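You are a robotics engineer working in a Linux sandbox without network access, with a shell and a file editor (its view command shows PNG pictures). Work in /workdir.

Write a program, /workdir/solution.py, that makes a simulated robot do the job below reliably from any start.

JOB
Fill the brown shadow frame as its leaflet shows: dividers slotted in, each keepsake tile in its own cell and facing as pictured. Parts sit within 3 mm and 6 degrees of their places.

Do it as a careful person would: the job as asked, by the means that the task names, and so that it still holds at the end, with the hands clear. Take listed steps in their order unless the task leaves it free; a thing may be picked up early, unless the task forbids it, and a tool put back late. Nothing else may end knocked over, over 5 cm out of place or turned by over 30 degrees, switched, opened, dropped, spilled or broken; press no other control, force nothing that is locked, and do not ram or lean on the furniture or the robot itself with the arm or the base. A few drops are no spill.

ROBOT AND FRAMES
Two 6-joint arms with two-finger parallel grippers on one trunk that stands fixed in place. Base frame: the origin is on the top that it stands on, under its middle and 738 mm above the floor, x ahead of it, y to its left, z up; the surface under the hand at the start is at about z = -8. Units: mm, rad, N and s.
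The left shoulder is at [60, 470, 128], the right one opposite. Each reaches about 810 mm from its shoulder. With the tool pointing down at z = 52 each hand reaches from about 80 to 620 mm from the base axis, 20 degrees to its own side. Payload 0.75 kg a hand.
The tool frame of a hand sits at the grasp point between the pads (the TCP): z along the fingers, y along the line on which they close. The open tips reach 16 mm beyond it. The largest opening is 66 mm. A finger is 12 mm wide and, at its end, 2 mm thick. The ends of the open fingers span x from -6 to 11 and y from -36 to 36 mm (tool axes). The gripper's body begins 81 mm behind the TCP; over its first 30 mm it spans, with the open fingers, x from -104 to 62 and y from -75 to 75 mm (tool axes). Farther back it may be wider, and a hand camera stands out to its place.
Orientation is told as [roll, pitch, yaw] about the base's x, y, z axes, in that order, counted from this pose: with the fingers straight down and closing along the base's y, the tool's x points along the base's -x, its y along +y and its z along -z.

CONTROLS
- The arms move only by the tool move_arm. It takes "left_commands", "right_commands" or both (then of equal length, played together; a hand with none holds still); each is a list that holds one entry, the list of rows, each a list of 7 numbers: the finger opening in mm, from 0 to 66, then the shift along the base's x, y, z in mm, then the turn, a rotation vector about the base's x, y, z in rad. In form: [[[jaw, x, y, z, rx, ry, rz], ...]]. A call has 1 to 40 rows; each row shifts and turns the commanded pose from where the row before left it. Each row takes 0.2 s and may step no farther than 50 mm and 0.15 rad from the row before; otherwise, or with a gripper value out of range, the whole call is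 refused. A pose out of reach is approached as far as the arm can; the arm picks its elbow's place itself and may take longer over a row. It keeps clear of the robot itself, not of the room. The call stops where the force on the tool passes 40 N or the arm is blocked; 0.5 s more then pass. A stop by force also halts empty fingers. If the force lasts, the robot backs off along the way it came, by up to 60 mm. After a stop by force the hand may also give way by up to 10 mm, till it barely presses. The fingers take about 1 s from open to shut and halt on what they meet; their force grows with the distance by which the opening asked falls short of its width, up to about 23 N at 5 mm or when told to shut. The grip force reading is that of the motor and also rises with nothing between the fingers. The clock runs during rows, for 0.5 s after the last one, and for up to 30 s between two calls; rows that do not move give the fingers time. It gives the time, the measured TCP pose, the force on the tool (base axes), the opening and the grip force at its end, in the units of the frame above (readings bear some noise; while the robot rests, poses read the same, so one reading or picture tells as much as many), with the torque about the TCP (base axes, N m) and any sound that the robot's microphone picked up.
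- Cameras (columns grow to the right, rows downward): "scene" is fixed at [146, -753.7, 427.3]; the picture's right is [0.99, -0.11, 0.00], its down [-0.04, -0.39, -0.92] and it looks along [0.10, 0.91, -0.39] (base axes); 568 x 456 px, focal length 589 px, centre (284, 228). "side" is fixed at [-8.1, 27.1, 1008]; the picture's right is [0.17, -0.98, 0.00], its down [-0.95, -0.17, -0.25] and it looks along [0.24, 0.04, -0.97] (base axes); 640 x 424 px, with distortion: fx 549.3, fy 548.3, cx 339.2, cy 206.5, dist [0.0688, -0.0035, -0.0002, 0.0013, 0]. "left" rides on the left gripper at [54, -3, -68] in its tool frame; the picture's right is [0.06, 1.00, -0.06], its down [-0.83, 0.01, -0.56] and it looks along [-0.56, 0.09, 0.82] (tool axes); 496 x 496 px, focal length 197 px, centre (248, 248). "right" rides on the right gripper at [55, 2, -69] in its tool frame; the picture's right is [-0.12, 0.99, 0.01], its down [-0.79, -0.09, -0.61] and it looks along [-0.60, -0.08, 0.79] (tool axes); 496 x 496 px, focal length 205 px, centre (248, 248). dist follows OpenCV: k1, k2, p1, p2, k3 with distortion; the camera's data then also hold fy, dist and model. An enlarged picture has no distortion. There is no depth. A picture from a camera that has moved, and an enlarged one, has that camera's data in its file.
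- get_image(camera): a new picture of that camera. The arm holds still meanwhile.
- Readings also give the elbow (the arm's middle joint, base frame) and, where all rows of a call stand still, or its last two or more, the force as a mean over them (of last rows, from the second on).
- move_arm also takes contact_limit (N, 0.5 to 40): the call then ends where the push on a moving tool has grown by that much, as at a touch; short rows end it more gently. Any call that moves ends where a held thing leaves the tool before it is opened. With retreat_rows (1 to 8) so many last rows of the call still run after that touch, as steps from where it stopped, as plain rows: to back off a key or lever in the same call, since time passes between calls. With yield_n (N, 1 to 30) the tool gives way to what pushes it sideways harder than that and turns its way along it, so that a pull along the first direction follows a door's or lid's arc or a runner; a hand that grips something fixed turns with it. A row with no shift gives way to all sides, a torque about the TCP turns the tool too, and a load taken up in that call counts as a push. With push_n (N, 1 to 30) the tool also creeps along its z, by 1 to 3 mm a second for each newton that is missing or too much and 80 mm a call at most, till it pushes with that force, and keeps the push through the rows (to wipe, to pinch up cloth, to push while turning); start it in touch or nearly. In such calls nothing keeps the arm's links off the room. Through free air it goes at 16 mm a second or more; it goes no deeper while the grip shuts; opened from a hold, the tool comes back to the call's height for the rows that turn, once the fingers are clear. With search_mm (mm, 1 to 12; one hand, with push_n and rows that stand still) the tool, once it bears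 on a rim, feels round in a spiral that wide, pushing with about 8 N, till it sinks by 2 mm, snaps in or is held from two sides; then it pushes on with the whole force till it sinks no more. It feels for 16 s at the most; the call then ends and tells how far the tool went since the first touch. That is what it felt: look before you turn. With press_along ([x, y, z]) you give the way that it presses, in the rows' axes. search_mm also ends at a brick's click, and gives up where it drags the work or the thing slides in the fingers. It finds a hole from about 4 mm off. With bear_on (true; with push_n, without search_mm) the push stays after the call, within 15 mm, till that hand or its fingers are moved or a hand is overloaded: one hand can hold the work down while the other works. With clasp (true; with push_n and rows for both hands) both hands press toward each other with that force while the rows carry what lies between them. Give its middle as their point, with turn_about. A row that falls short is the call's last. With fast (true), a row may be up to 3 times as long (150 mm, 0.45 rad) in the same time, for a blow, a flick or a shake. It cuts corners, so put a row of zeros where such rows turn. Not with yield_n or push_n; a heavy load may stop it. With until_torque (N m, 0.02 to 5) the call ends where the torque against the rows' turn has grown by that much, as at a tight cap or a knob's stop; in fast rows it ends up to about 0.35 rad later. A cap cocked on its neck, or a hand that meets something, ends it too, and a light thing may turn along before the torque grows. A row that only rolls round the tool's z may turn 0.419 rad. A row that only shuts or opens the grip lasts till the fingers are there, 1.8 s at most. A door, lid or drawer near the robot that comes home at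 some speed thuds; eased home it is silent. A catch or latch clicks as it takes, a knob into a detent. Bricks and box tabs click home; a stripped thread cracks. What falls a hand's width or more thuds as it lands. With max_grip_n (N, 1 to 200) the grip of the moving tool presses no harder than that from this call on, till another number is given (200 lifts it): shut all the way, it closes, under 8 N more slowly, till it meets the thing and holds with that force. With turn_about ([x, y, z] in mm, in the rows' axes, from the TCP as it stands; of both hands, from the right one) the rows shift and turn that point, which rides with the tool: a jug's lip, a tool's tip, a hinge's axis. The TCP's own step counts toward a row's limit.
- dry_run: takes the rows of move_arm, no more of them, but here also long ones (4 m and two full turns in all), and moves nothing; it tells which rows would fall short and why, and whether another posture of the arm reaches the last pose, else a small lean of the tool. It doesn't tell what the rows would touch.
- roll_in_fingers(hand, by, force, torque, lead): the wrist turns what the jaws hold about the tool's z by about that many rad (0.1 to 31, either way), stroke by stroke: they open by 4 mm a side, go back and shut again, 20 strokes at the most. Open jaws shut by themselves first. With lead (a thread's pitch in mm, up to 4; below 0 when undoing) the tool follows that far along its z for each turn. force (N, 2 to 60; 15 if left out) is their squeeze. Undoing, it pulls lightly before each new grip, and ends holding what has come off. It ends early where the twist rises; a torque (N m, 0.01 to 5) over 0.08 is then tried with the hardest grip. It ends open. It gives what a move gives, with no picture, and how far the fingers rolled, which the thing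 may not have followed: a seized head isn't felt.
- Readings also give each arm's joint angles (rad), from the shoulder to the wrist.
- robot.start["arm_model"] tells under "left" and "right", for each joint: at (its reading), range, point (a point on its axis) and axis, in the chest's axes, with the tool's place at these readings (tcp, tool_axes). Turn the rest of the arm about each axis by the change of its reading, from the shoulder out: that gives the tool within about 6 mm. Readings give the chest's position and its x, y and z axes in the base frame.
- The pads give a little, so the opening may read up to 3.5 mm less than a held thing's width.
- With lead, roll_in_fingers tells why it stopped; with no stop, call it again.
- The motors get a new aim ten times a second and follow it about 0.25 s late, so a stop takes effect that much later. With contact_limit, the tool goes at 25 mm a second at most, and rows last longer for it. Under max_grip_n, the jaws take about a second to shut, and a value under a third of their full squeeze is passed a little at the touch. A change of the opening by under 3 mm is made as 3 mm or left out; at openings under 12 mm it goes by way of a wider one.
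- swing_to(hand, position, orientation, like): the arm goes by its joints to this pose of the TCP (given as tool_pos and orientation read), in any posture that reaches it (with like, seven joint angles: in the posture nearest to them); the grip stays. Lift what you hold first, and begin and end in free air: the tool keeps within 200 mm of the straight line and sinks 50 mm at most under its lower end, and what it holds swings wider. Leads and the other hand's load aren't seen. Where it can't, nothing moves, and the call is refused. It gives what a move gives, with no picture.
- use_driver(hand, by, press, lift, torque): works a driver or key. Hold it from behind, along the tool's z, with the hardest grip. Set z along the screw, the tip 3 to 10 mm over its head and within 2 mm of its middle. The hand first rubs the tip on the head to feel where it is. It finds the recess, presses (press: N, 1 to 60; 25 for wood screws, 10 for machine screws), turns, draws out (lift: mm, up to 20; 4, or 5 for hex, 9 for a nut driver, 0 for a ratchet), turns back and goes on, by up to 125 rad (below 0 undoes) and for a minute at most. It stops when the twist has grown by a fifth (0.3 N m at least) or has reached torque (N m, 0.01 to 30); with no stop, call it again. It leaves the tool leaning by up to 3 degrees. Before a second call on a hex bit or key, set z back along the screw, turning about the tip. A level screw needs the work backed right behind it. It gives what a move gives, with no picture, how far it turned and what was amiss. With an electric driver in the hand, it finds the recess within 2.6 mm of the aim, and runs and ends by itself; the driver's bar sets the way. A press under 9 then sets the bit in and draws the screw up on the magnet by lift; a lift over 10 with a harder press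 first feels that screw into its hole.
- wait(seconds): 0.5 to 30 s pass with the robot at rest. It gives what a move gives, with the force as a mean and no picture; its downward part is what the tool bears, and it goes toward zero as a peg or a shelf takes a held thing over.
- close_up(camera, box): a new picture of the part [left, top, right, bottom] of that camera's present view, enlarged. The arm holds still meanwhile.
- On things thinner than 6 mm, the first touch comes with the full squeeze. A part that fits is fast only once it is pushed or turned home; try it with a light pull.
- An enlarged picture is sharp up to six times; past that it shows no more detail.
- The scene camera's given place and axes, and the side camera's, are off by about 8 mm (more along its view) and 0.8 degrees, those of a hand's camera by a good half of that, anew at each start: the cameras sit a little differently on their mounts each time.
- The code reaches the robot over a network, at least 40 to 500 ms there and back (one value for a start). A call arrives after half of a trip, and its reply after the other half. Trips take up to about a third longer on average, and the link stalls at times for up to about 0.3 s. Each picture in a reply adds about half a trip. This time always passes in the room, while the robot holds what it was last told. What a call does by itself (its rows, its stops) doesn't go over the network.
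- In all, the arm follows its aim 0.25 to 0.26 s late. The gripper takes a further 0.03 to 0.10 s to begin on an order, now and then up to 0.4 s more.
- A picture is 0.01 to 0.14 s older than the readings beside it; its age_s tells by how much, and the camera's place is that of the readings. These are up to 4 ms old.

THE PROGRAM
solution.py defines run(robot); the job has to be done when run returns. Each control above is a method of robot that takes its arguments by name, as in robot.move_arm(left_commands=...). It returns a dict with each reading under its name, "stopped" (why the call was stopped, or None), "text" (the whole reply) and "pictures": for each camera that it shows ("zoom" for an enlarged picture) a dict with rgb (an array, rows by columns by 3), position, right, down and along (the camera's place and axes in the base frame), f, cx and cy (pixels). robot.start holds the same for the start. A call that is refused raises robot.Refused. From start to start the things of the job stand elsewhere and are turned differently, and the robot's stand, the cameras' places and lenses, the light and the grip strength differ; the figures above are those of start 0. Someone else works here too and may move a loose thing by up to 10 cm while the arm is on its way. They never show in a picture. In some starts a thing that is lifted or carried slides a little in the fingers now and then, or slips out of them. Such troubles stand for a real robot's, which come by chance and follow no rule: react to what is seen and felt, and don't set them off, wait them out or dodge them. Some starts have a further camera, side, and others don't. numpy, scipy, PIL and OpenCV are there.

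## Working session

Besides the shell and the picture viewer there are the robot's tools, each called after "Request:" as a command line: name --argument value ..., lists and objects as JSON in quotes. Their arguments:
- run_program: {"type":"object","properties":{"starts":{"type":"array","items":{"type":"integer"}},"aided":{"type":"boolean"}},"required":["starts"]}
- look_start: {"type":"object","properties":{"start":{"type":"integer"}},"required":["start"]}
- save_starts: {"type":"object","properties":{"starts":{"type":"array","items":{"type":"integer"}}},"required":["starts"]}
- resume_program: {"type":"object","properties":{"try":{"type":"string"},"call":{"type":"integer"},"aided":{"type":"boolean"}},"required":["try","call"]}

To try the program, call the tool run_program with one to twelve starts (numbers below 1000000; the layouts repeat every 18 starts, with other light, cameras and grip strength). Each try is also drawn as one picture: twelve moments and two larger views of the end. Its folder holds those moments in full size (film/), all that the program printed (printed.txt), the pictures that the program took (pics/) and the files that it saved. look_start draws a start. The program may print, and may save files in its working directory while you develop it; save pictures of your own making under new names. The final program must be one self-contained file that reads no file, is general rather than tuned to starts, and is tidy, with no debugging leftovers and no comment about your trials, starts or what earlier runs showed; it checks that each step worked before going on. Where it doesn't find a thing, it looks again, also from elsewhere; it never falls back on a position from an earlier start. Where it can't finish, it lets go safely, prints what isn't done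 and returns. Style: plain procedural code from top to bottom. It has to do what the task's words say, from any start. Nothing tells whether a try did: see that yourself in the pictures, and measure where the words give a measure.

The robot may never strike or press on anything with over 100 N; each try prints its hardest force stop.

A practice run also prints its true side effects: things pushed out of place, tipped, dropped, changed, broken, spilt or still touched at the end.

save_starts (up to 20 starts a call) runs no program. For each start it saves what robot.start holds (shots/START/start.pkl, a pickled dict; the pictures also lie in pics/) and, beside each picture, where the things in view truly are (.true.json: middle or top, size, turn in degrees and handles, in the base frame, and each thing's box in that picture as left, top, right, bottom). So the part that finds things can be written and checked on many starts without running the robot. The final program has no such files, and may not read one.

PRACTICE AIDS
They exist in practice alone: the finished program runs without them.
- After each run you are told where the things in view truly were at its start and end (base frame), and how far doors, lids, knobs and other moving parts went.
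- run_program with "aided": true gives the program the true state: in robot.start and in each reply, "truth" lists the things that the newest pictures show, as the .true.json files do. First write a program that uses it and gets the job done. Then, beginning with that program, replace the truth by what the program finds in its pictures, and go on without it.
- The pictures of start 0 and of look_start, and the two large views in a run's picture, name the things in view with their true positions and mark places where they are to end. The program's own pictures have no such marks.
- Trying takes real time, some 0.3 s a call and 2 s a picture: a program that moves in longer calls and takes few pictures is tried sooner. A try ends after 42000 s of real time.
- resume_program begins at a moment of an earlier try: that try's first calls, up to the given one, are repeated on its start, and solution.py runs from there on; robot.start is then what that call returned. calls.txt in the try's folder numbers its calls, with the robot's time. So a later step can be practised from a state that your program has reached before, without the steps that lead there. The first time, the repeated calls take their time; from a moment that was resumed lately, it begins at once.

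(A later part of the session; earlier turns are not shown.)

```bash
cd /workdir && cat src/70_grips.py
```

```text
# ---------------------------------------------------------------- choosing a grip

GRIP_DEPTH, FLAT_DEPTH, HOVER = 13.0, 4.0, 32.0
QUARTER = np.pi / 2
STAR_POINTS = QUARTER + np.arange(5) * 0.4 * np.pi
# Where each part can be pinched: x, y, the direction in which the fingers close, the width there, and a cost.
PINCHES = {"long": [(x, 0, QUARTER, 3, abs(x) / 25) for x in (0, -15, 15, -40, 40)],
           "short": [(x, 0, QUARTER, 3, abs(x) / 20) for x in (0, -7, 7, -42, 42)],
           "spool": [(0, 0, angle, 22, abs(np.sin(2 * angle)) / 3) for angle in np.arange(4) * np.pi / 4],
           "heart": [(0, 5.8, 0, 30.7, 0), (0, 0.5, QUARTER, 26, 1.5)],
           "star": [(2.6 * np.cos(angle), 2.6 * np.sin(angle) - 1.45, angle, 28, 0) for angle in STAR_POINTS],
           "photo": [(0, 0, 0, 33.7, 0), (0, 0, QUARTER, 25.7, 0)],
           "truck": [(-1, 0, QUARTER, 17.3, 0)]}


def pinch_pose(place, closing, tilt):
    """The tool pose with the fingertips at a place, leaning about the level line along which they close."""
    return shift(*place) @ spin(0, 0, closing - QUARTER) @ spin(0, tilt, 0) @ pose(DOWN, 0) @ shift(-PAD_X, 0, -TIP_Z)


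def hand_room(things, tool, opening, closing=True):
    """How far the fingers, with the room that they close on, and the rest of the hand stay from the edges of these things."""
    edges = np.vstack([apply(inv(tool) @ placement(thing), part["edges"][:, :3]) for thing in things for part in thing["shape"]])
    x, y, back = edges[:, 0] - PAD_X, np.abs(edges[:, 1]) - opening / 2, TIP_Z - edges[:, 2]
    gaps = [x - 5 - 0.195 * back, -x - 5 - 0.365 * back, y - 1.7 - 0.44 * back, 2 - 3 * back] + [0.1 * back - y] * (not closing)
    return np.max(gaps, axis=0).min(), (norm(edges[::4, None] - HAND[2:, :3], axis=2) - HAND[2:, 3]).min()


def pose_cost(world, arm, part, tool, opening):
    """How awkward it is to grip or let go of a part with the tool there; infinite where that can't be done."""
    above = shift(0, 0, HOVER) @ tool
    room = min(clearance(world, tool), clearance(world, above))
    q = joints_for(arm, tool) if room > 6 else None
    if q is None or any(joints_for(arm, off) is None for off in (shift(0, 0, 8) @ above, tool @ shift(0, 0, -HOVER - 12))):
        return np.inf
    fingers, body = hand_room(others_of(world, part), tool, opening)
    body = min(body, (apply(tool, HAND[2:, :3])[:, 2] - HAND[2:, 3]).min() - world["table"])
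    tight = [(5 - fingers) / 2, (12 - body) / 4, (25 - room) / 12, (0.9 - q[2]) / 0.2, (0.8 - q[4]) / 0.3, (abs(q[5]) - 1.8) / 0.7]
    return np.sum(np.maximum(tight, 0) ** 2) + 0.1 * abs(q[5]) if body > 3 else np.inf


def pinches_of(part):
    """Tool poses on a part, each with the width that it pinches and a cost. A flat divider is pinched edgewise, at an end."""
    scale, kind = part["scale"], part["kind"]
    level, spots = shift(0, 0, TILE_HEIGHTS.get(kind, DIVIDER_HEIGHT) * scale - GRIP_DEPTH), PINCHES[kind]
    if is_flat(part):
        roll = -QUARTER * np.sign(part["pose"][2, 1])
        level = shift(0, 0, DIVIDER_HEIGHT * scale / 2) @ spin(roll, 0, 0) @ shift(0, 0, -FLAT_DEPTH)
        spots = [(end * (HALF_LENGTH[kind] - x), 0, QUARTER, DIVIDER_HEIGHT, abs(x - 14) / 20) for end in (-1, 1) for x in (8, 14, 26)]
    return [(level @ pinch_pose((x * scale, y * scale, 0), closing + flip, tilt), width * scale, cost + 4 * abs(tilt))
            for (x, y, closing, width, cost), flip, tilt in itertools.product(spots, (0, np.pi), (0, -0.25, 0.25, -0.5, 0.5))]


def grip_options(world, part, arms=None):
    """The ways in which the arms can grip a part, the easiest first."""
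    options = []
    for arm, (grip, width, cost) in itertools.product(arms or world["arms"].values(), pinches_of(part)):
        opening = width + (10 if part["kind"] in HALF_LENGTH else 16)
        cost += world["variety"] * world["random"].random() + pose_cost(world, arm, part, part["pose"] @ grip, opening)
        if np.isfinite(cost):
            options.append(dict(arm=arm, part=part, grip=grip, width=width, opening=opening, cost=cost))
    return sorted(options, key=lambda option: option["cost"])


def best_move(world, options, places):
    """Of these grips and these places for the part, the pair that suits best, or None."""
    best, least = None, np.inf
    for option, place in itertools.product(sorted(options, key=lambda option: option["cost"]), places):
        if option["cost"] < least:
            cost = option["cost"] + pose_cost(world, option["arm"], option["part"], place @ option["grip"], option["width"])
            if cost < least:
                best, least = dict(option, place=place, cost=cost), cost
    return best


def room_at(things, points):
    """How far points on the table lie from these things."""
    bare = np.ones((900, 1200), np.uint8)
    for thing in things:
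        cv2.fillConvexPoly(bare, cv2.convexHull((corners(thing)[:, 1::-1] + (600, 200)).astype(np.int32)), 0)
    return sample(cv2.distanceTransform(bare, cv2.DIST_L2, 3), np.array(points)[..., 1::-1] + (600, 200))


def free_places(world, part):
    """Upright poses for a part on the bare table, those nearest to the middle of both arms' reach first."""
    spine = np.outer(np.linspace(-1, 1, 9), (HALF_LENGTH.get(part["kind"], 8), 0, 0))
    places = [shift(x, y, world["table"]) @ spin(0, 0, yaw)
              for x, y, yaw in grid(range(130, 400, 30), range(-240, 241, 30), QUARTER * np.arange(4))]
    rooms = room_at(others_of(world, part) + [world["leaflet"]], [apply(place, spine) for place in places]).min(1)
    places = [place for place, room in zip(places, rooms) if room > 42]
    return sorted(places, key=lambda place: norm((place[:2, 3] - (220, 0)) * (0.5, 1)))


def hands_gap(arm, tool, other_tool):
    return gap_between(balls(arm, joints_for(arm, tool)), balls(arm["other"], joints_for(arm["other"], other_tool)))


def plan_taking(world, giving, seats):
    """Where the other hand can take a flat divider over by its faces, and by which grip, so as to reach a seat. Or None."""
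    giver, part, taker = giving["arm"], giving["part"], giving["arm"]["other"]
    for x, turn in itertools.product((220, 170, 280), (0, np.pi)):
        meeting = shift(x, 0, world["table"] + 130) @ spin(-taker["side"] * np.pi / 4, 0, 0) @ spin(0, 0, turn)
        if pose_cost(world, giver, part, meeting @ giving["grip"], 0) < 4:
            options = [option for option in grip_options(world, dict(part, pose=meeting), [taker])
                       if hands_gap(giver, meeting @ giving["grip"], meeting @ option["grip"]) > 12]
            taking = best_move(world, [dict(option, part=part, meeting=meeting) for option in options], seats)
            if taking:
                return taking
    return None


def ends_of(world, part):
    """A divider's ends as poses with x pointing out. With each: how far out on the stand it is, and whether in a slot."""
    ends = []
    for turn in (np.eye(4), HALF_TURN):
        end = part["pose"] @ turn @ shift(HALF_LENGTH[part["kind"]] * part["scale"], 0, 0)
        local = inv(placement(world["stand"])) @ end
        x, y = local[:2, 3]
        at_blocks = y + np.tan(yaw_of(local)) * (np.copysign(SLOT_X, x) - x)
        ends.append((end, abs(x), abs(at_blocks % SLOT_PITCH - SLOT_PITCH / 2) < 4))
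    return ends


def is_jammed(world, part):
    """Whether a divider runs askew through a slot of the stand, or has been seen to lift the stand."""
    if part["kind"] not in HALF_LENGTH or is_flat(part) or not lies_over(middle_of(part), world["stand"], 0):
        return False
    _, reaches, in_slot = zip(*ends_of(world, part))
    askew = 0.075 < abs(np.sin(yaw_of(part["pose"]) - yaw_of(world["stand"]["pose"]))) < 0.15
    return (askew and any(in_slot) and min(reaches) > SLOT_X - 8 and reaches[np.argmax(in_slot)] > SLOT_X + 3) or any(
        same_place(part, other) for other in world["stuck"])


def straddle(anchor, pusher, flip, tilt):
    """The tool pose with a fingertip at each of two points."""
    y = flip * unit(pusher - anchor)
    x = unit(np.cross(y, (0, 0, -1)))
    return pose(np.c_[x, y, np.cross(x, y)], (anchor + pusher) / 2) @ spin(0, tilt, 0) @ shift(-PAD_X, 0, -TIP_Z)


def plan_strokes(world, part):
    """Ways for one fingertip to hold the stand down while the other pushes an end of a jammed divider inward."""
    plans = []
    for arm, (end, reach, in_slot), longest, aside, flip, tilt in itertools.product(
            world["arms"].values(), ends_of(world, part), (26, 15), (-20, -17, -14, 14, 17, 20), (-1, 1), (0, -0.12, 0.12)):
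        needed = max(reach - SLOT_X + (4 if in_slot else 14), 8)
        far = needed / np.ceil(needed / longest)
        anchor, pushers = apply(end, (-55, aside, 0)), apply(end, np.linspace((5, 0, 9), (-far, 0, 12), int(far / 4) + 2))
        steps = [(straddle(anchor, pusher, flip, tilt), norm(pusher - anchor)) for pusher in pushers]
        things = others_of(world, part) + [dict(part, pose=shift(*end[:3, 0] * (-far - 12)) @ part["pose"])]
        cost = 4 * needed / far + 4 * abs(tilt) + abs(aside) / 8
        for tool, span in (steps[0], steps[-1]):
            if cost < min((plan["cost"] for plan in plans), default=np.inf):
                cost += pose_cost(world, arm, part, tool, -OPEN) + max(0, 5 - hand_room(things, tool, span, False)[0]) ** 2
        if np.isfinite(cost):
            steps = [(inv(part["pose"]) @ tool, span) for tool, span in steps]
            plans.append(dict(arm=arm, part=part, grip=steps[0][0], opening=steps[0][1], cost=cost, steps=steps,
                              anchor=apply(inv(part["pose"]), anchor)))
    return plans
```

```bash
cd /workdir && cat src/75_handling.py
```

```text
# ---------------------------------------------------------------- picking up and setting down

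TILE_GRIP, EDGE_GRIP, FULL_GRIP = 9, 14, 200
PRESS = 27
TIPS = np.array([(PAD_X, -15, TIP_Z), (PAD_X, 15, TIP_Z)])
PADS = shift(PAD_X, 0, 10) @ ON_EDGE


def holds(move):
    return abs(move["arm"]["opening"] - move["shut"]) < (1.2 if move["width"] < 6 else 5)


def held_part(move):
    """The part, at the pose that it now has in the fingers."""
    move["part"]["pose"] = tool_pose(move["arm"]) @ move["held"]
    return move["part"]


def approach(world, move):
    """Look at the part once more from just above it, then lower the open fingers round it. Tells whether that worked."""
    arm, part, grip = move["arm"], move["part"], move["grip"]
    divider, flat, offered = part["kind"] in HALF_LENGTH, is_flat(part), "meeting" in move
    part["sure"], arm["jaw"] = False, 50.0
    if not travel(world, arm, part["pose"] @ grip @ shift(0, 0, -HOVER - 12 * flat)):
        return False
    move["view"] = look(arm, None if divider else corners(part))
    axes = part["pose"] @ shift(0, 0, DIVIDER_HEIGHT / 2) @ ON_EDGE if flat else part["pose"]
    doubt = (3, 3, 3, 0.06, 0.03, 0.04) if abs(axes[2, 2]) < 0.998 else (3, 3, 1.5, 0.008, 0.008, 0.04)
    found = locate([move["view"]], part, others_of(world, part), doubt, (30, 7) if divider and not offered else 7, 0.04, axes)
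    log("hover", move["view"]["n"], round(found["score"], 2), found["count"], d6(found["pose"], part["pose"]))  # DEV
    if found["score"] < (0.35 if offered else 0.45) or found["count"] < 30:
        return False
    part["pose"], arm["jaw"] = found["pose"], move["opening"]
    goal = part["pose"] @ grip
    settle(arm, goal @ shift(0, 0, -GRIP_DEPTH - 6), TIPS, (1.0, 1.5), 7)
    return lower(arm, goal)


def grasp(world, move):
    """Close the fingers on a part. Tells whether they hold it."""
    if not approach(world, move):
        return False
    arm, part, grip = move["arm"], move["part"], move["grip"]
    divider, flat, goal = part["kind"] in HALF_LENGTH, is_flat(part), part["pose"] @ grip
    if flat:
        log("  pressing", arm["force"], difference(tool_pose(arm), goal)[:3])  # DEV
        send(arm, [arm["q"] + arm["sag"]] * 3)
        log("  pressing", arm["force"], difference(tool_pose(arm), goal)[:3])  # DEV
    elif norm(apply(tool_pose(arm), TIPS) - apply(goal, TIPS), axis=1).max() > 2:
        settle(arm, goal, TIPS, (1.2, 1.2), 3)
    miss = difference(inv(goal) @ tool_pose(arm) @ PADS, PADS)
    set_jaw(arm, 0, max_grip_n=EDGE_GRIP if flat else FULL_GRIP if divider else TILE_GRIP)
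    set_jaw(arm, 0)
    move["held"] = inv(grip @ nudged(np.eye(4), miss * (1, 0, 1, 0, 1, 0), PADS[:3, 3]))
    move["shut"], move["lay"] = arm["opening"], [part["pose"]] * flat
    log("shut", arm["opening"], round(move["width"], 1), miss)  # DEV
    world["holding"][arm["name"]] = move
    if max(0.8, move["width"] - 5.5) < arm["opening"] < move["width"] + 3:
        return True
    let_go(world, move)
    return False


def let_go(world, move):
    """Open the fingers a little and draw the hand back."""
    arm = move["arm"]
    set_jaw(arm, max(arm["jaw"], move["width"] + 10), max_grip_n=FULL_GRIP)
    world["holding"].pop(arm["name"], None)
    return glide(arm, tool_pose(arm) @ shift(0, 0, -HOVER), 10)


def measure_hold(world, move, views, margin):
    """Measure the part in the fingers. Its old pose stays unless a new one fits better by the margin."""
    part, tool = held_part(move), tool_pose(move["arm"])
    others = others_of(world, part)
    doubt = (3, 3, 0.5, 0.008, 0.008, 0.08) if move["width"] < 6 else (3, 2, 1.5, 0.2 if move["lay"] else 0.02, 0.06, 0.06)
    kept = fit(views, part, others, np.full(6, 1e-5), 1.0)
    found = locate(views, part, others, doubt, 7, 0.2, tool @ PADS)
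    log("    hold", views[0]["n"], np.array([kept["score"], found["score"]]), found["count"], d6(found["pose"], part["pose"]))  # DEV
    if found["score"] > max(kept["score"] + margin, 0.3):
        move["held"] = inv(tool) @ found["pose"]
    return held_part(move)


def lift(world, move):
    """Grip a part and lift it. Tells whether it came along."""
    arm = move["arm"]
    log("== pick", move["part"]["kind"], arm["name"], round(move["cost"], 1), d6(move["grip"] @ pose(DOWN, 0)))  # DEV
    return grasp(world, move) and glide(arm, raised(arm, tool_pose(arm), tool_pose(arm)[2, 3] + HOVER), 10) and holds(move)


def pick(world, move):
    """Lift a part and see that it came alone and how it hangs. A divider that brings the stand along is put back."""
    arm, part, stand = move["arm"], move["part"], world["stand"]
    if not (park(world, arm["other"]) and lift(world, move)):
        return False
    stood = dict(part)
    held_part(move)
    if part["kind"] in BASE_COLOURS:
        measure_hold(world, move, [look(arm, corners(part))], 0)
    elif lies_over(middle_of(stood), stand, 0) and not move["lay"]:
        others = [thing for thing in others_of(world, stand) if thing is not part]
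        before, after = (locate([view], stand, others + [divider], ON_TABLE, 12, 0.08)["score"]
                         for view, divider in ((move["view"], stood), (look(arm), part)))
        log("  stand stays?", round(before, 2), round(after, 2))  # DEV
        if after < 0.6 * before:
            world["stuck"].append(stood)
            lower(arm, stood["pose"] @ inv(move["held"]))
            held_part(move)
            let_go(world, move)
            return False
    return True


def set_down(world, move, places):
    """Stand the held part in the first of these places that suits the arm, and let go of it."""
    arm = move["arm"]
    for goal in (place @ inv(move["held"]) for place in places):
        if not holds(move):
            break
        if pose_cost(world, arm, move["part"], goal, move["width"]) < 30 and travel(world, arm, shift(0, 0, 25) @ goal):
            settle(arm, shift(0, 0, 10) @ goal, TIPS, (2, 1.5), 4)
            lower(arm, shift(0, 0, -2) @ goal)
            break
    held_part(move)
    log("set down", holds(move), move["part"]["pose"][:3, 3])  # DEV
    let_go(world, move)


def relay(world, options, seats):
    """Move a part to a place from which an arm can bring it to its seat."""
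    part = min(options, key=lambda option: option["cost"])["part"]
    without = dict(world, loose=[thing for thing in world["loose"] if thing is not part])
    for place in free_places(world, part)[:90:3]:
        move = best_move(world, [option for option in options if option["part"] is part], [place])
        onward = move and move["cost"] < 12 and best_move(without, grip_options(without, dict(part, pose=place)), seats)
        if onward and onward["cost"] < 4:
            if pick(world, move):
                set_down(world, move, [place] + free_places(world, part))
            return True
    return False


def hand_over(world, giving, taking):
    """Pass a divider from hand to hand. Tells whether the second hand has it."""
    giver, taker, part = giving["arm"], taking["arm"], giving["part"]
    if not (park(world, taker) and travel(world, giver, taking["meeting"] @ giving["grip"]) and holds(giving)):
        return False
    measure_hold(world, giving, [look(giver, corners(held_part(giving)))], 0)
    view = visit(world, corners(part), (-90, 110 * taker["side"], 230), arms=[taker], alone=False)
    if view:
        axes = part["pose"] @ shift(0, 0, DIVIDER_HEIGHT / 2)
        seen = locate([view], part, others_of(world, part), (4, 4, 4, 0.05, 0.05, 0.03), 12, 0.05, axes)
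        log("  offered", view["n"], round(seen["score"], 2), seen["count"], d6(seen["pose"], part["pose"]))  # DEV
        part["pose"] = seen["pose"] if seen["score"] > 0.4 else part["pose"]
    if not (holds(giving) and grasp(dict(world, gap=-10), taking)):
        glide(taker, tool_pose(taker) @ shift(0, 0, -HOVER))
        return False
    let_go(world, giving)
    glide(giver, tool_pose(giver) @ shift(0, 0, -50))
    return park(world, giver) and holds(taking)


def loosen(world, move):
    """Push a jammed divider along its length with one finger, while the other one holds the stand still."""
    arm, part, force = move["arm"], move["part"], 0
    log("== pick stroke", arm["name"], round(move["cost"], 1), move["anchor"], len(move["steps"]))  # DEV
    if not (park(world, arm["other"]) and approach(world, move)):
        return
    anchor, world["stuck"] = apply(part["pose"], move["anchor"]), []
    for grip, arm["jaw"] in 5 * move["steps"][:1] + move["steps"] + move["steps"][-2:-4:-1]:
        force += np.clip(0.5 * (PRESS - arm["force"][2]), -10, 10)
        if not bear_down(arm, part["pose"] @ grip, anchor, force):
            break
        log("  stroke", round(force), arm["force"], round(arm["jaw"]), arm["opening"], d6(tool_pose(arm), part["pose"] @ grip))  # DEV
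    else:
        for easing in np.linspace(force, -5, 6)[1:]:
            bear_down(arm, part["pose"] @ grip, anchor, easing)
    glide(arm, shift(0, 0, HOVER) @ tool_pose(arm), 8)
```

```bash
cd /workdir && cat src/80_inserting.py src/90_main.py
```

```text
# ---------------------------------------------------------------- inserting

DITHER = [(0, 0), (0, 0), (0, 0), (0.6, 0), (-0.6, 0), (0, 0.6), (0, -0.6), (0, 0), (1.1, 0.5), (-1.1, -0.5), (0.5, -1.1),
          (-0.5, 1.1), (0, 0)]


def feet(part):
    half = (HALF_LENGTH[part["kind"]], 1.5) if part["kind"] in HALF_LENGTH else (26.2, 20.2)
    return grid((-half[0], half[0]), (-half[1], half[1]), (0,)) * part["scale"]


def over_seat(world, move, height, aside=(0, 0)):
    """The tool pose that holds the part at a height over its seat."""
    return world["frame"]["pose"] @ move["seat"] @ shift(*aside, height) @ inv(move["held"])


def foot_offsets(world, part, seat):
    return apply(inv(world["frame"]["pose"] @ seat) @ part["pose"], feet(part)) - feet(part)


def height_over_seat(world, move):
    return foot_offsets(world, held_part(move), move["seat"])[:, 2].max()


def watch(world, move):
    """Bring the free hand to where it sees the whole divider over its seat from the side."""
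    helper, place = move["arm"]["other"], world["frame"]["pose"] @ move["seat"] @ shift(0, 0, 30)
    target, ends, options = place[:3, 3], apply(place, feet(move["part"])), []
    hand = apply(over_seat(world, move, 18), HAND[:, :3])
    for bearing, far, high in grid(helper["side"] * QUARTER + np.linspace(-1.3, 1.3, 13), (230, 290, 350), (150, 210)):
        eye = target + (far * np.cos(bearing), far * np.sin(bearing), high)
        hidden = (norm(np.cross(hand[:, None] - eye, unit(ends - eye)), axis=2) < HAND[:, 3:] + 10).any()
        goal = facing(helper, eye, target, bearing + np.pi)
        if clearance(world, goal) > 20 and (apply(goal, HAND[:, :3])[:, 2] - HAND[:, 3]).min() > world["table"] + 80:
            options.append((2 * np.cos(bearing - yaw_of(place)) ** 4 + far / 300 + 2 * hidden, goal))
    goals = [goal for _, goal in sorted(options, key=lambda option: option[0]) if joints_for(helper, goal) is not None]
    return any(travel(world, helper, goal) for goal in goals if arm_room(world, helper, joints_for(helper, goal)) > 12)


def register(world, views):
    """Measure the frame in the first view, and correct the other cameras to agree. Gives the views that show it."""
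    frame, good = world["frame"], []
    for view in views:
        start = dict(frame, pose=levelled(world, frame["pose"]))
        doubt, reach = ((3, 3, 3, 0.01, 0.01, 0.03), 12) if good else ((3, 3, 1.5, 0.005, 0.005, 0.03), 7)
        seen = locate([view], start, others_of(world, frame), doubt, reach, 0.04)
        log("    frame", view["n"], round(seen["score"], 2), seen["count"], d6(seen["pose"], frame["pose"]))  # DEV
        if seen["score"] < 0.55 or seen["count"] < 50:
            break
        if good:
            view["pose"] = frame["pose"] @ inv(seen["pose"]) @ view["pose"]
        else:
            frame["pose"] = seen["pose"]
        good.append(view)
    return good


def look_down(move):
    held_part(move)
    return look(move["arm"], apply(tool_pose(move["arm"]), grid((-15, 85), (-55, 55), (25,))))


def sight(world, move, watched, margin):
    """Measure the frame and the held part against each other. Tells whether the frame was seen."""
    arm, part = move["arm"], move["part"]
    views = [look_down(move)]
    if watched:
        views.append(look(arm["other"], np.vstack([corners(world["frame"]), corners(part)]), 6))
    views = register(world, views)
    if views:
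        measure_hold(world, move, views if part["kind"] in HALF_LENGTH else [look(arm, corners(part))], margin)
    log("  sight", d6(part["pose"], world["frame"]["pose"] @ move["seat"]), "held", d6(move["held"] @ np.eye(4), inv(move["grip"])))  # DEV
    return bool(views)


def sink(world, move, aside):
    """Take a part that has entered its seat down to the floor, rocking it where it sticks."""
    stalls = 0
    for _ in range(12):
        height = height_over_seat(world, move)
        if height < 1.2 or stalls > (4 if height > 3.5 else 1):
            break
        if not lower(move["arm"], over_seat(world, move, max(height - 8 - stalls, -3), aside), 0.003 * stalls):
            return False
        stalls = stalls + 1 if height_over_seat(world, move) > height - 2 else 0
        log("  sink", stalls, d6(move["part"]["pose"], world["frame"]["pose"] @ move["seat"]), move["arm"]["force"])  # DEV
    return height_over_seat(world, move) < 6


def insert(world, move):
    """Line the held part up over its seat and lower it; where it lands on an edge, lift it and try again."""
    arm, part = move["arm"], move["part"]
    rim, watched = (RIM - FLOOR) * world["scale"], None
    for _ in range(3):
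        if not (travel(world, arm, over_seat(world, move, rim + 32)) and holds(move)):
            return False
        if register(world, [look_down(move)]):
            watched = part["kind"] in HALF_LENGTH and watch(world, move)
            glide(arm, over_seat(world, move, rim + 12), 12)
            settle(arm, over_seat(world, move, rim + 6), apply(move["held"], feet(part)), (2, 2), 3)
            seen = sight(world, move, watched, 0 if watched else 0.08)
            for aside in DITHER:
                if not (seen and holds(move)):
                    break
                settle(arm, over_seat(world, move, rim + 3, aside), apply(move["held"], feet(part)), (0.55, 1.2), 9)
                log("  peck", aside, STEPS[-1][1], d6(held_part(move)["pose"], world["frame"]["pose"] @ move["seat"]))  # DEV
                lower(arm, over_seat(world, move, rim - 6, aside))
                seen = sight(world, move, watched, 0.08)
                if height_over_seat(world, move) < rim - 3 and sink(world, move, aside):
                    return True
            if seen:
                return False
        if not relocate(world, world["frame"], [arm]):
            return False
    return False


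def look_into_frame(world):
    """Two views of the frame from different sides, both in agreement with its pose."""
    frame = world["frame"]
    for _ in range(2):
        across = max((frame["pose"][:3, :3] @ (65, y, 0) for y in (-65, 65)), key=lambda way: abs(way[1]))
        views = [visit(world, corners(frame), side * across + (-20, 0, 280), 10) for side in (-1, 1)]
        views = register(world, [view for view in views if view])
        if views or not relocate(world, frame):
            break
    return views


def is_seated(world, views, part, seat):
    """Measure a part that was let go in the frame, and tell whether it sits in its seat."""
    starts = [world["frame"]["pose"] @ seat @ shift(0, 0, height) for height in (0, 5, 11)] + [part["pose"]]
    fits = [fit(views, dict(part, pose=start), others_of(world, part), (2, 2, 4, 0.03, 0.05, 0.03), 5) for start in starts]
    found = max(fits, key=lambda fitted: fitted["score"] + 0.05 * (fitted is fits[0]))
    part["pose"], part["sure"] = found["pose"], found["score"] > 0.4
    log("seated?", part["kind"], views and views[0]["n"], np.array([f["score"] for f in fits]), d6(found["pose"], world["frame"]["pose"] @ seat))  # DEV
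    return part["sure"] and np.abs(foot_offsets(world, part, seat)).max() < 3


def build_in(world, part):
    """From now on the part belongs to the frame's model: it hides and colours, but its edges aren't fitted."""
    frame = world["frame"]
    within = inv(placement(frame)) @ placement(part)
    frame["shape"] = frame["shape"] + [dict(piece, frame=within @ piece["frame"], edges=np.zeros((0, 6))) for piece in part["shape"]]
    world["loose"] = [thing for thing in world["loose"] if thing is not part]
# ---------------------------------------------------------------- the job


def make_world(robot):
    left, right = make_arm(robot, "left"), make_arm(robot, "right")
    left["other"], right["other"] = right, left
    return dict(arms=dict(left=left, right=right), holding={}, gap=35, table=-5.0, scale=1.0, frame=None, stand=None,
                leaflet=None, plan=None, loose=[], stuck=[], surveys=0, variety=0, random=np.random.default_rng(0))


def get_bearings(world):
    """Find the frame, read the leaflet, and see where the stand and the tiles are. Tells whether all that worked."""
    for _ in range(4):
        views = survey(world) if world["frame"] else find_frame(world)
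        if not views:
            continue
        if not world["plan"]:
            world["leaflet"] = find_leaflet(world, views)
            world["plan"] = world["leaflet"] and read_leaflet(world)
        world["stand"] = world["plan"] and find_stand(world, views)
        if world["stand"]:
            world["loose"] = [tile for kind in BASE_COLOURS for tile in spot_tile(world, views, kind)[:1]]
            return True
    return False


def steps_of(world):
    """What goes where, in the leaflet's order. A part that is the same both ways round has two seats."""
    steps = [("long", shift(0, side * GROOVE_Y, FLOOR)) for side in (-1, 1)]
    steps += [("short", shift(side * GROOVE_X, 0, FLOOR) @ spin(0, 0, QUARTER)) for side in (-1, 1)]
    steps += [(kind, reading["seat"]) for kind, reading in world["plan"].items()]
    steps = [(kind, pose(seat[:3, :3], seat[:3, 3] * world["scale"])) for kind, seat in steps]
    return [(kind, [seat, seat @ HALF_TURN] if kind in ("long", "short", "spool") else [seat]) for kind, seat in steps]


def empty_hands(world):
    for move in list(world["holding"].values()):
        if not holds(move):
            held_part(move)
        park(world, move["arm"]["other"])
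        set_down(world, move, move["lay"] + free_places(world, move["part"]))


def plan_passing(world, part, places):
    """The grips of both hands for passing a flat divider to the one that then reaches one of these places, or None."""
    options = [option for arm in world["arms"].values() for option in grip_options(world, part, [arm])[:3]]
    plans = ((giving, plan_taking(world, giving, places)) for giving in sorted(options, key=lambda option: option["cost"]))
    return next((plan for plan in plans if plan[1]), None)


def fetch(world, kind, seats):
    """Get a part of this kind into a hand that can reach its seat. Gives that move, or None if it takes another go."""
    parts = find_dividers(world, kind) if kind in HALF_LENGTH else find_tile(world, kind)
    places = [world["frame"]["pose"] @ seat for seat in seats]
    dump(world, (kind, seats, parts))  # DEV
    astray = [part for part in parts if lies_over(middle_of(part), world["frame"], 0)]
    jammed = [part for part in parts if is_jammed(world, part)]
    parts = astray[:1] or [part for part in parts if not is_flat(part) and not is_jammed(world, part)] or jammed or parts[:1]
    if not parts:
        return None
    strokes = [stroke for part in jammed if parts is jammed for stroke in plan_strokes(world, part)]
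    if strokes:
        loosen(world, min(strokes, key=lambda stroke: stroke["cost"]))
        return None
    if is_flat(parts[0]):
        direct = plan_passing(world, parts[0], places)
        passing = direct or plan_passing(world, parts[0], free_places(world, parts[0])[:8])
        return passing[1] if passing and pick(world, passing[0]) and hand_over(world, *passing) and direct else None
    options = [option for part in parts for option in grip_options(world, part)]
    move = best_move(world, options, places)
    if options and (not move or move["cost"] > min(option["cost"] for option in options) + 6) and relay(world, options, places):
        return None
    return move if move and pick(world, move) else None


def put_in(world, kind, seats):
    """Bring a part of this kind to its seat, trying again in other ways till it is seen to sit there."""
    for attempt in range(12):
        world["variety"] = np.clip(attempt - 3, 0, 3)
        move = fetch(world, kind, seats)
        if move:
            move["seat"] = inv(world["frame"]["pose"]) @ move["place"]
            if insert(world, move):
                let_go(world, move)
                if is_seated(world, look_into_frame(world), move["part"], move["seat"]):
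                    build_in(world, move["part"])
                    return True
        empty_hands(world)
    return False


def run(robot):
    world = make_world(robot)
    undone = ["long", "long", "short", "short"] + list(BASE_COLOURS)
    try:
        if get_bearings(world):
            for kind, seats in steps_of(world):
                if not put_in(world, kind, seats):
                    break
                undone.remove(kind)
        else:
            print("The frame, its leaflet or the dividers' stand could not be made out.")
    except robot.Refused as refusal:
        print("The robot refused a call:", refusal)
    empty_hands(world)
    for arm in 2 * list(world["arms"].values()):
        park(world, arm)
    names = [kind + (" divider" if kind in HALF_LENGTH else " tile") for kind in undone]
    print("Not in the frame: " + ", ".join(names) + "." if names else "The frame is filled as its leaflet shows.")
    summary()  # DEV
```

```bash
cd /workdir && cat src/40_vision.py src/45_scanning.py src/50_calib.py
```

```text
# ---------------------------------------------------------------- pictures and model fitting
# A view is a picture with its camera's pose; a thing is a shape with a pose and a scale.


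def make_view(picture, camera):
    rgb = np.asarray(picture["rgb"], np.float32)
    return dict(f=picture["f"], centre=np.array([picture["cx"], picture["cy"]]) - 0.5, pose=camera,
                image=cv2.GaussianBlur(rgb, (0, 0), 0.8), clear=np.ones(rgb.shape[:2], np.uint8))


def pixels(view, points):
    local = apply(inv(view["pose"]), points)
    return view["centre"] + view["f"] * local[..., :2] / np.maximum(local[..., 2:], 1.0)


def rays(view, uv):
    local = np.concatenate([(uv - view["centre"]) / view["f"], np.ones_like(uv[..., :1])], -1)
    return unit(local @ view["pose"][:3, :3].T)


def sample(image, uv, border=cv2.BORDER_REPLICATE):
    return cv2.remap(image, np.clip(uv, -9, 9999).astype(np.float32), None, cv2.INTER_LINEAR, borderMode=border)


def is_clear(view, uv):
    """Which of these pixels lie in the picture and are not hidden by the fingers."""
    padded = np.pad(view["clear"][3:-3, 3:-3], 3)
    u, v = (np.clip(uv[..., k], 0, padded.shape[1 - k] - 1).round().astype(int) for k in (0, 1))
    return padded[v, u] > 0


def tones(rgb):
    """Brightness and two opponent colours on a log scale: differences don't change with exposure or colour cast."""
    r, g, b = np.moveaxis(np.log(np.asarray(rgb, np.float32) + 25), -1, 0)
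    return np.stack([(r + g + b) / 6, (r - b) * 0.707, (2 * g - r - b) * 0.408], -1)


def plane_picture(view, plane, xs, ys):
    """What the view shows on a grid in a plane (rows follow ys), and where that is visible."""
    x, y = np.meshgrid(xs, ys)
    uv = pixels(view, apply(plane, np.stack([x, y, 0 * x], -1)))
    return sample(view["image"], uv), is_clear(view, uv)


def placement(thing):
    return thing["pose"] @ np.diag([thing["scale"]] * 3 + [1])


def corners(thing):
    points = [apply(p["frame"], np.c_[p["from"], np.full(len(p["from"]), z)]) for p in thing["shape"] for z in p["z"]]
    return apply(placement(thing), np.vstack(points))


def middle_of(thing):
    return apply(placement(thing), (0, 0, DIVIDER_HEIGHT / 2))


def is_flat(thing):
    return bool(lean_of(thing["pose"]) > 0.9)


def cast(things, eye, directions):
    """Distance and expected colour along rays from the eye; where no thing is met, the table's colour."""
    depth = np.full(len(directions), np.inf)
    colour = np.tile(np.array(TABLE, float), (len(directions), 1))
    for thing, part in ((thing, part) for thing in things for part in thing["shape"]):
        local = inv(placement(thing) @ part["frame"])
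        origin, ways = apply(local, eye), directions @ local[:3, :3].T + 1e-12
        low = (np.r_[part["from"].min(0), part["z"][0]] - origin) / ways
        high = (np.r_[part["from"].max(0), part["z"][1]] - origin) / ways
        near = np.flatnonzero(np.minimum(low, high).max(1) <= np.maximum(low, high).min(1))
        if not len(near):
            continue
        way, side, start = ways[near], part["to"] - part["from"], part["from"] - origin[:2]
        cross = way[:, :1] * side[:, 1] - way[:, 1:2] * side[:, 0] + 1e-15
        far = (start[:, 0] * side[:, 1] - start[:, 1] * side[:, 0]) / cross
        along = (start[:, 0] * way[:, 1:2] - start[:, 1] * way[:, :1]) / cross
        crossed, z = (along >= 0) & (along < 1), origin[2] + far * way[:, 2:]
        to_side = np.where(crossed & (far > 0) & (z >= part["z"][0]) & (z <= part["z"][1]), far, np.inf)
        to_cap = np.minimum(low[near, 2], high[near, 2])
        on_cap = ((crossed & (far > to_cap[:, None])).sum(1) % 2 == 1) & (to_cap > 0)
        met = side[to_side.argmin(1)]
        normal = np.where(on_cap[:, None], (0, 0, 1), unit(np.c_[met[:, 1], -met[:, 0], np.zeros(len(met))]))
        upward = -np.sign((normal * way).sum(1)) * (normal @ unit(local[:3, 2]))
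        shade = np.where(on_cap[:, None], part["cap"], part["side"]) * (0.55 + 0.45 * np.clip(upward, 0, 1))[:, None]
        distance = np.where(on_cap, to_cap, to_side.min(1))
        first = distance < depth[near]
        depth[near[first]], colour[near[first]] = distance[first], shade[first]
    return depth, colour


def visible_edges(view, thing, others):
    """Points on the thing's edges that the view shows, their normals in the picture and the tone step expected there."""
    edges = np.vstack([part["edges"] for part in thing["shape"]])
    points, ways = apply(placement(thing), edges[:, :3]), edges[:, 3:] @ thing["pose"][:3, :3].T
    eye, uv = view["pose"][:3, 3], pixels(view, points)
    along, distance = pixels(view, points + 0.1 * ways) - uv, norm(points - eye, axis=1)
    kept = np.flatnonzero(is_clear(view, uv) & (norm(along, axis=1) * distance > 0.025 * view["f"]))
    normals = unit(along[kept])[:, ::-1] * (-1, 1)
    beside = np.vstack([uv[kept] + normals * k for k in (-1.2, -0.02, 0.02, 1.2)])
    depth, colour = cast([thing] + list(others), eye, rays(view, beside))
    depth, tone = depth.reshape(4, len(kept)), tones(colour).reshape(4, len(kept), 3)
    steps = np.diff(tone, axis=0)
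    sizes = norm(steps, axis=2)
    good = (depth[1:3].max(0) > distance[kept] - 0.3) & (sizes[1] > 0.05) & (sizes[0] + sizes[2] < 0.05)
    view["kept"] = kept[good]  # DEV
    return points[kept[good]], normals[good], steps[1][good]


def edge_candidates(view, uv, normals, expected, reach):
    """Edges in the picture along each normal: their offsets, and how well each agrees with the expected step."""
    offsets = np.arange(-reach - 2, reach + 3)
    line, across = uv[:, None] + normals[:, None] * offsets[:, None], normals[:, None, ::-1] * (-1, 1)
    rgb = sum(sample(view["image"], line + across * k) for k in (-1.5, 0, 1.5)) / 3
    tone = tones(rgb)
    step = (tone[:, 2:] - tone[:, :-2])[:, 1:-1]
    size = norm(step, axis=2)
    agreement = np.clip((unit(step) * unit(expected)[:, None]).sum(2), 0, 1) ** 2 * size ** 2 / (size ** 2 + 0.05 ** 2)
    slope = norm(rgb[:, 2:] - rgb[:, :-2], axis=2)
    a, b, c = slope[:, :-2], slope[:, 1:-1], slope[:, 2:]
    peak = (b > a) & (b >= c)
    return offsets[2:-2] + peak * 0.5 * (a - c) / np.minimum(a - 2 * b + c, -1e-6), agreement * peak


def edge_terms(view, thing, others, spread):
    """Edge points, how their pixels move per mm, and the candidates found for them."""
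    points, normals, expected = visible_edges(view, thing, others)
    if len(points) < 4:
        return None
    uv = pixels(view, points)
    rates = np.stack([((pixels(view, points + 0.01 * e) - uv) * normals).sum(1) / 0.01 for e in np.eye(3)], 1)
    return (points, rates) + edge_candidates(view, uv, normals, expected, int(3 * spread) + 2)


def fit(views, thing, others, doubt, spread=8.0, axes=None):
    """Move a thing till its edges lie on those in the views.

    doubt says how far it may be off: three shifts and three turns, about the given axes or else its own.
    The result's "score" is the share of its visible edges that were found.
    """
    thing = dict(thing, score=0.0, count=0)
    axes = np.eye(4) if axes is None else inv(thing["pose"]) @ axes
    prior, total = np.diag(1 / np.square(doubt)), np.zeros(6)
    for spread in np.geomspace(spread, 0.8, int(2.5 * np.log(spread)) + 2):
        terms = [term for term in (edge_terms(view, thing, others, spread) for view in views) if term]
        if not terms:
            return dict(thing, score=0.0, count=0)
        points, rates, offsets, agreement = (np.vstack(column) for column in zip(*terms))
        turn, pivot = (thing["pose"] @ axes)[:3, :3], (thing["pose"] @ axes)[:3, 3]
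        jacobian, step = np.c_[rates @ turn, np.cross(points - pivot, rates) @ turn], np.zeros(6)
        for _ in range(8):
            pull = agreement * np.exp(-0.5 * ((offsets - (jacobian @ step)[:, None]) / spread) ** 2)
            found = pull.sum(1)
            aim, weight = (pull * offsets).sum(1) / (found + 1e-9), found / (found + 0.15) / (2 * spread) ** 2
            information = jacobian.T @ (jacobian * weight[:, None]) + prior
            step = np.linalg.solve(information, jacobian.T @ (weight * aim) - prior @ total)
        total += step
        thing.update(pose=nudged(thing["pose"], np.r_[turn @ step[:3], turn @ step[3:]], pivot),
                     score=float(np.mean(found > 0.12)), count=len(found), spread=np.sqrt(np.diag(inv(information))))
    return thing


def match(views, thing, others, motions, width):
    """How well the thing's edges meet steps about width mm wide in the views, after each of several motions."""
    total, count = np.zeros(len(motions)), 0
    for view in views:
        points, normals, expected = visible_edges(view, thing, others)
        points, normals, expected = (a[::len(a) // 250 + 1] for a in (points, normals, expected))
        if len(points) < 4:
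            continue
        size = max(1.2, width * view["f"] / norm(points.mean(0) - view["pose"][:3, 3]))
        tone = tones(cv2.GaussianBlur(view["image"], (0, 0), size / 2))
        uv = pixels(view, points @ np.swapaxes(motions[:, :3, :3], 1, 2) + motions[:, None, :3, 3])
        step = sample(tone, uv + size * normals) - sample(tone, uv - size * normals)
        likeness = (step * unit(expected)).sum(2) / (norm(step, axis=2) + 0.3 * norm(expected, axis=1))
        total += (likeness * np.abs(likeness) * is_clear(view, uv)).sum(1)
        count += len(points)
    return total / max(count, 1)


def search(views, thing, others, reach, turn, width, axes):
    """The thing, shifted and turned in the x-y plane of the axes to where it matches the views best."""
    radius = norm(corners(thing) - axes[:3, 3], axis=1).max()
    xs, ys = (np.linspace(-far, far, 2 * int(far / width) + 1) for far in np.broadcast_to(reach, 2))
    turns = np.linspace(-turn, turn, 2 * int(np.ceil(0.6 * turn * radius / width)) + 1)
    slides = axes @ np.array([shift(x, y, 0) for x, y in grid(xs, ys)])
    motions = np.vstack([slides @ spin(0, 0, angle) @ inv(axes) for angle in turns])
    return dict(thing, pose=motions[match(views, thing, others, motions, width).argmax()] @ thing["pose"])


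def locate(views, thing, others, doubt, reach, turn, axes=None):
    """Fit a thing from where it is expected and from the best place nearby; the better fit counts."""
    axes = shift(*thing["pose"][:3, 3]) if axes is None else axes
    width = max(0.7, np.min(reach) / 9)
    spread = np.clip(1.5 * width * views[0]["f"] / norm(thing["pose"][:3, 3] - views[0]["pose"][:3, 3]), 3, 14)
    fits = [fit(views, search(views, thing, others, reach, turn, width, axes), others, doubt, spread, axes)]
    if fits[0]["score"] < 0.93:
        fits.append(fit(views, thing, others, doubt, max(spread, 6), axes))
        fits.append(fit(views, search(views, fits[0], others, 6, 0.02, 1.0, axes), others, doubt, 5, axes))
    return max(fits, key=lambda found: found["score"])


def hide_hands(view, arm):
    """Mark what the hand's own fingers and the other arm cover as not clear."""
    def fingers(hand):
        return [apply(tool_pose(hand), np.vstack([finger_points(hand["opening"], side, back) for back in (0, 65)]))
                for side in (-1, 1)]

    ring = np.c_[arc(0, 0, 1.1), np.zeros(20)] @ view["pose"][:3, :3].T
    other = fingers(arm["other"]) + [ball[:3] + ball[3] * ring for ball in balls(arm["other"], arm["other"]["q"])]
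    roots = [apply(tool_pose(arm), grid((-25, 19), side * (arm["opening"] / 2 + np.array([8, 150])), (-50, -29))) for side in (-1, 1)]
    for block in fingers(arm) + roots + [block for block in other if apply(inv(view["pose"]), block)[:, 2].min() > 10]:
        hull = cv2.convexHull(pixels(view, block).clip(-9000, 9000).astype(np.int32))
        cv2.fillConvexPoly(view["clear"], hull, 0)
        cv2.polylines(view["clear"], [hull], True, 0, int(view["f"] / 60) + 6)


def look(arm, points=None, margin=12):
    """A picture from the arm's camera, enlarged round the given points."""
    lens = arm["lens"]
    size = np.array(lens["rgb"].shape[1::-1])
    middle, half = size / 2, size / 2
    if points is not None:
        whole = dict(f=lens["f"], centre=np.array([lens["cx"], lens["cy"]]), pose=tool_pose(arm) @ arm["mount"])
        uv = np.clip(pixels(whole, points), 0, size)
        half = size * np.clip(((np.ptp(uv, axis=0) / 2 + margin) / size).max(), 1 / 12, 0.5)
        middle = np.clip((uv.min(0) + uv.max(0)) / 2, half, size - half)
    box = np.r_[middle - half, middle + half].round().astype(int).tolist()
    picture = arm["robot"].close_up(camera=arm["name"], box=box)["pictures"]["zoom"]
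    arm["q"] = inverse(arm, camera_pose(picture) @ inv(arm["told_mount"]), arm["q"])
    view = dict(make_view(picture, tool_pose(arm) @ arm["mount"]), q=arm["q"], arm=arm["name"])
    hide_hands(view, arm)
    keep_view(view, picture)  # DEV
    return view


def facing(arm, eye, target, yaw):
    """The tool pose that puts the camera at eye and has the target in the clear part of its picture."""
    turn = rot((0, 0, yaw)) @ DOWN
    now, wanted = turn @ unit(np.array([-0.13, 0, 1])), unit(np.subtract(target, eye))
    turn = rot(unit(np.cross(now, wanted)) * np.arccos(np.clip(now @ wanted, -1, 1))) @ turn
    return pose(turn, eye - turn @ arm["mount"][:3, 3])
# ---------------------------------------------------------------- scanning pictures for things


def likeness_map(picture, clear, pattern):
    """How much each part of a picture looks like a pattern, from -1 to 1; faint and hidden parts count for less."""
    tone, pattern = tones(picture), tones(pattern)
    tone[~clear] = np.median(tone[clear], axis=0) if clear.any() else 0
    tone, pattern = tone - tone.mean((0, 1)), pattern - pattern.mean((0, 1))
    strength = cv2.matchTemplate(tone, pattern, cv2.TM_CCORR) / np.sum(pattern ** 2)
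    return cv2.matchTemplate(tone, pattern, cv2.TM_CCOEFF_NORMED) * np.clip(2 * np.abs(strength), 0, 1)


def scan(view, thing, others, reach, turns, pitch):
    """Copies of a thing, shifted and turned over the table to wherever the view looks like it."""
    eye, middle, found = view["pose"][:3, 3], corners(thing).mean(0), []
    blur = 0.4 * pitch * view["f"] / norm(middle - eye)
    view = dict(view, image=cv2.GaussianBlur(view["image"], (0, 0), blur))
    for turn in turns:
        turned = dict(thing, pose=nudged(thing["pose"], np.r_[0, 0, 0, 0, 0, turn], middle))
        plane = shift(*middle) @ spin(0, 0, yaw_of(turned["pose"]))
        ways = corners(turned) - eye
        outline = apply(inv(plane), eye + ways * (middle[2] - eye[2]) / ways[:, 2:])
        half, extra = (np.abs(outline[:, :2]).max(0) / pitch).astype(int) + 3, int(reach / pitch)
        xs, ys = (np.arange(-n, n + 1) * pitch for n in half)
        points = apply(plane, grid(ys, xs, (0,))[:, (1, 0, 2)])
        pattern = cast([turned] + others, eye, unit(points - eye))[1].reshape(len(ys), len(xs), 3)
        picture, clear = plane_picture(view, plane, *(np.arange(-n, n + 1) * pitch for n in half + extra))
        likeness = likeness_map(picture, clear, cv2.GaussianBlur(pattern, (0, 0), 0.7))
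        for row, column in np.argwhere((likeness > 0.28) & (likeness == cv2.dilate(likeness, np.ones((7, 21))))):
            step = plane[:3, :3] @ (column - extra, row - extra, 0) * pitch
            found.append(dict(turned, pose=shift(*step) @ turned["pose"], likeness=float(likeness[row, column])))
    return found


def stripes(views, place, flat, scale):
    """Dividers that rest at the height of a place, wherever the views show a pale stripe with their length and notches."""
    xs, ys, found = np.arange(-220, 221, 2), np.arange(-140, 141), []
    top, inner = (3 * scale, int(9.5 * scale)) if flat else (DIVIDER_HEIGHT * scale, 0)
    posture = shift(0, DIVIDER_HEIGHT * scale / 2, top / 2) @ ON_EDGE if flat else np.eye(4)
    along = np.abs(np.arange(-100, 101, 2)) / scale
    patterns = {"long": (along < HALF_LENGTH["long"]) - 6.0 * (np.abs(along - GROOVE_X) < 2),
                "short": (along < HALF_LENGTH["short"]) - 6.0 * flat * (np.abs(along - GROOVE_Y) < 2)}
    for turn in np.arange(0, np.pi, 0.016):
        plane, paleness = shift(*place) @ spin(0, 0, turn), -0.4
        for view in views:
            picture, clear = plane_picture(view, plane @ shift(0, 0, top), xs, ys)
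            light = np.moveaxis(np.log(picture + 25), -1, 0).copy()
            steps = [(np.roll(light, side * inner, 1) - np.roll(light, side * (inner + 3 + flat), 1)).max(0) for side in (-1, 1)]
            paleness += np.clip(np.minimum(*steps) / 0.12, 0, 1) * clear / len(views)
        for kind, pattern in patterns.items():
            likeness = cv2.filter2D(paleness, -1, pattern[None], borderType=cv2.BORDER_CONSTANT)
            for row, column in np.argwhere((likeness > 21) & (likeness == cv2.dilate(likeness, np.ones((9, 61))))):
                where = plane @ shift(xs[column], ys[row], 0) @ posture
                found.append(dict(make_thing(kind, where, scale), likeness=likeness[row, column]))
    return found


def same_place(thing, other):
    offset = (middle_of(thing) - middle_of(other)) @ rot((0, 0, yaw_of(other["pose"])))
    return np.all(np.abs(offset[:2]) < ((100, 8) if thing["kind"] in HALF_LENGTH else 30))


def distinct(things, count):
    """The likeliest of each group of things that lie in much the same place, best first."""
    kept = []
    for thing in sorted(things, key=lambda thing: -thing["likeness"]):
        if not any(same_place(thing, other) for other in kept):
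            kept.append(thing)
        if len(kept) == count:
            break
    return kept


def spot(views, thing, places, turns, pitch):
    """Scan round each of these places in the two views that show it best."""
    found, spread = [], norm(np.ptp(corners(thing), axis=0)) / 4 + 40
    for x, y in places:
        placed = dict(thing, pose=pose(thing["pose"][:3, :3], (x, y, thing["pose"][2, 3])))
        area = placed["pose"][:3, 3] + spread * grid(*[np.linspace(-1, 1, 5)] * 2, (0,))
        shares = [is_clear(view, pixels(view, area)).mean() - norm(area[12] - view["pose"][:3, 3]) / 2000 for view in views]
        for k in np.argsort(shares)[-2:]:
            found += scan(views[k], placed, [], 100, turns, pitch) if shares[k] > -0.1 else []
    return distinct(found, 4)
# ---------------------------------------------------------------- calibration


def solve_calibration(arms, sightings, fingers, frame):
    """Joint offsets, camera mounts, and the frame's pose and scale that explain the sightings. Gives their misses too."""
    def unpack(x):
        mounts = [pose(rot(x[k + 9:k + 12]), x[k + 6:k + 9]) for k in (0, 12)]
        return ({name: (x[12 * k:12 * k + 6], arms[name]["told_mount"] @ mounts[k]) for k, name in enumerate(arms)},
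                pose(rot((0, 0, x[27])), x[24:27]), x[28])

    def misses(x):
        guess, where, scale = unpack(x)
        rows = []
        for name, q, seen in sightings:
            camera = forward(arms[name], q + guess[name][0])[0] @ guess[name][1]
            rows.append(difference(camera @ pose(seen[:3, :3], seen[:3, 3] * scale), where) / np.repeat((0.6, 0.003), 3))
        for name, seen in fingers.items():
            rows.append(difference(guess[name][1] @ seen, shift(0, 0, TIP_Z)) / (0.15, 0.1, 0.15, 0.01, 0.03, 0.01))
        return np.r_[np.ravel(rows), (x - usual) / doubt]

    doubt = np.r_[np.tile(np.r_[0.025, 0.015, 0.015, 0.06, 0.04, 0.02, 6, 6, 6, 0.01, 0.01, 0.01], 2), 99, 99, 8, 1, 0.07]
    usual = np.r_[np.zeros(24), frame["pose"][:2, 3], -5, yaw_of(frame["pose"]), 1]
    x = least_squares(misses, usual, x_scale=doubt, max_nfev=6).x
    result = least_squares(misses, x, x_scale=doubt, loss="soft_l1", f_scale=2.5, max_nfev=12)
    guess, where, scale = unpack(result.x)
    for name, arm in arms.items():
        arm["offset"], arm["mount"] = guess[name]
    return make_thing("frame", where, scale), norm(result.fun[:6 * len(sightings)].reshape(-1, 6), axis=1)


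def sight_fingers(arm):
    """Where the middle of the fingertips lies in the camera's frame, or None."""
    tool = tool_pose(arm)
    view = look(arm, apply(tool, [finger_points(arm["opening"], side, 0)[0] for side in (-1, 1)]), 35)
    view = dict(view, pose=arm["mount"], clear=np.ones_like(view["clear"]))
    model = dict(shape=fingers_shape(arm["opening"]), pose=np.eye(4), scale=1.0)
    motions = np.array([shift(*step) for step in grid(*[np.arange(-8.0, 9.0)] * 3)])
    model["pose"] = motions[match([view], model, [], motions, 0.9).argmax()]
    model = fit([view], model, [], (3, 3, 3, 0.01, 0.003, 0.01), 5)
    log("fingers", view["n"], model["score"], model["pose"][:3, 3], rotvec(model["pose"][:3, :3]) * 57)  # DEV
    return inv(arm["mount"]) @ model["pose"] @ shift(0, 0, TIP_Z) if model["score"] > 0.45 else None


CALIBRATION_EYES = [(200, 150, 380, -0.3), (170, 40, 330, 0.6), (190, 215, 270, 0.5), (270, 250, 250, -0.8),
                    (200, 165, 320, -2.0), (250, 80, 300, -2.1), (220, 60, 220, -1.2), (150, 130, 230, -0.3)]


def calibrate(world, frame):
    """Look at the frame from several places with each hand. Gives the frame as measured, or None if that failed."""
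    arms, sightings, fingers = world["arms"], [], {}
    for name, arm in arms.items():
        park(world, arm["other"])
        for x, y, z, yaw in CALIBRATION_EYES:
            eye = np.array([min(x, frame["pose"][0, 3] + 30), y * arm["side"], z])
            if not glide(arm, facing(arm, eye, frame["pose"][:3, 3], yaw * arm["side"])):
                continue
            known = sum(seen[0] == name for seen in sightings) >= 3
            view = look(arm, corners(frame), 12 if known else 40)
            found = locate([view], frame, [], np.repeat((20, 0.08), 3), *((10, 0.03) if known else (45, 0.15)))
            log("cal", name, view["n"], round(found["score"], 2), found["count"], difference(found["pose"], frame["pose"]))  # DEV
            if found["score"] > 0.8:
                seen = inv(view["pose"]) @ found["pose"]
                sightings.append((name, view["q"], pose(seen[:3, :3], seen[:3, 3] / frame["scale"])))
                frame = solve_calibration(arms, sightings, fingers, frame)[0]
        glide(arm, pointing_down(150, 200 * arm["side"], 170, 0))
        seen = sight_fingers(arm)
        if seen is not None:
            fingers[name] = seen
    frame, misses = solve_calibration(arms, sightings, fingers, frame)
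    log("calibrated", misses, frame["pose"][:3, 3], np.degrees(yaw_of(frame["pose"])), frame["scale"] * 184, [np.degrees(a["offset"]) for a in arms.values()])  # DEV
    good = [seen[0] for seen, miss in zip(sightings, misses) if miss < 6]
    return frame if all(good.count(name) >= 5 for name in arms) else None
```

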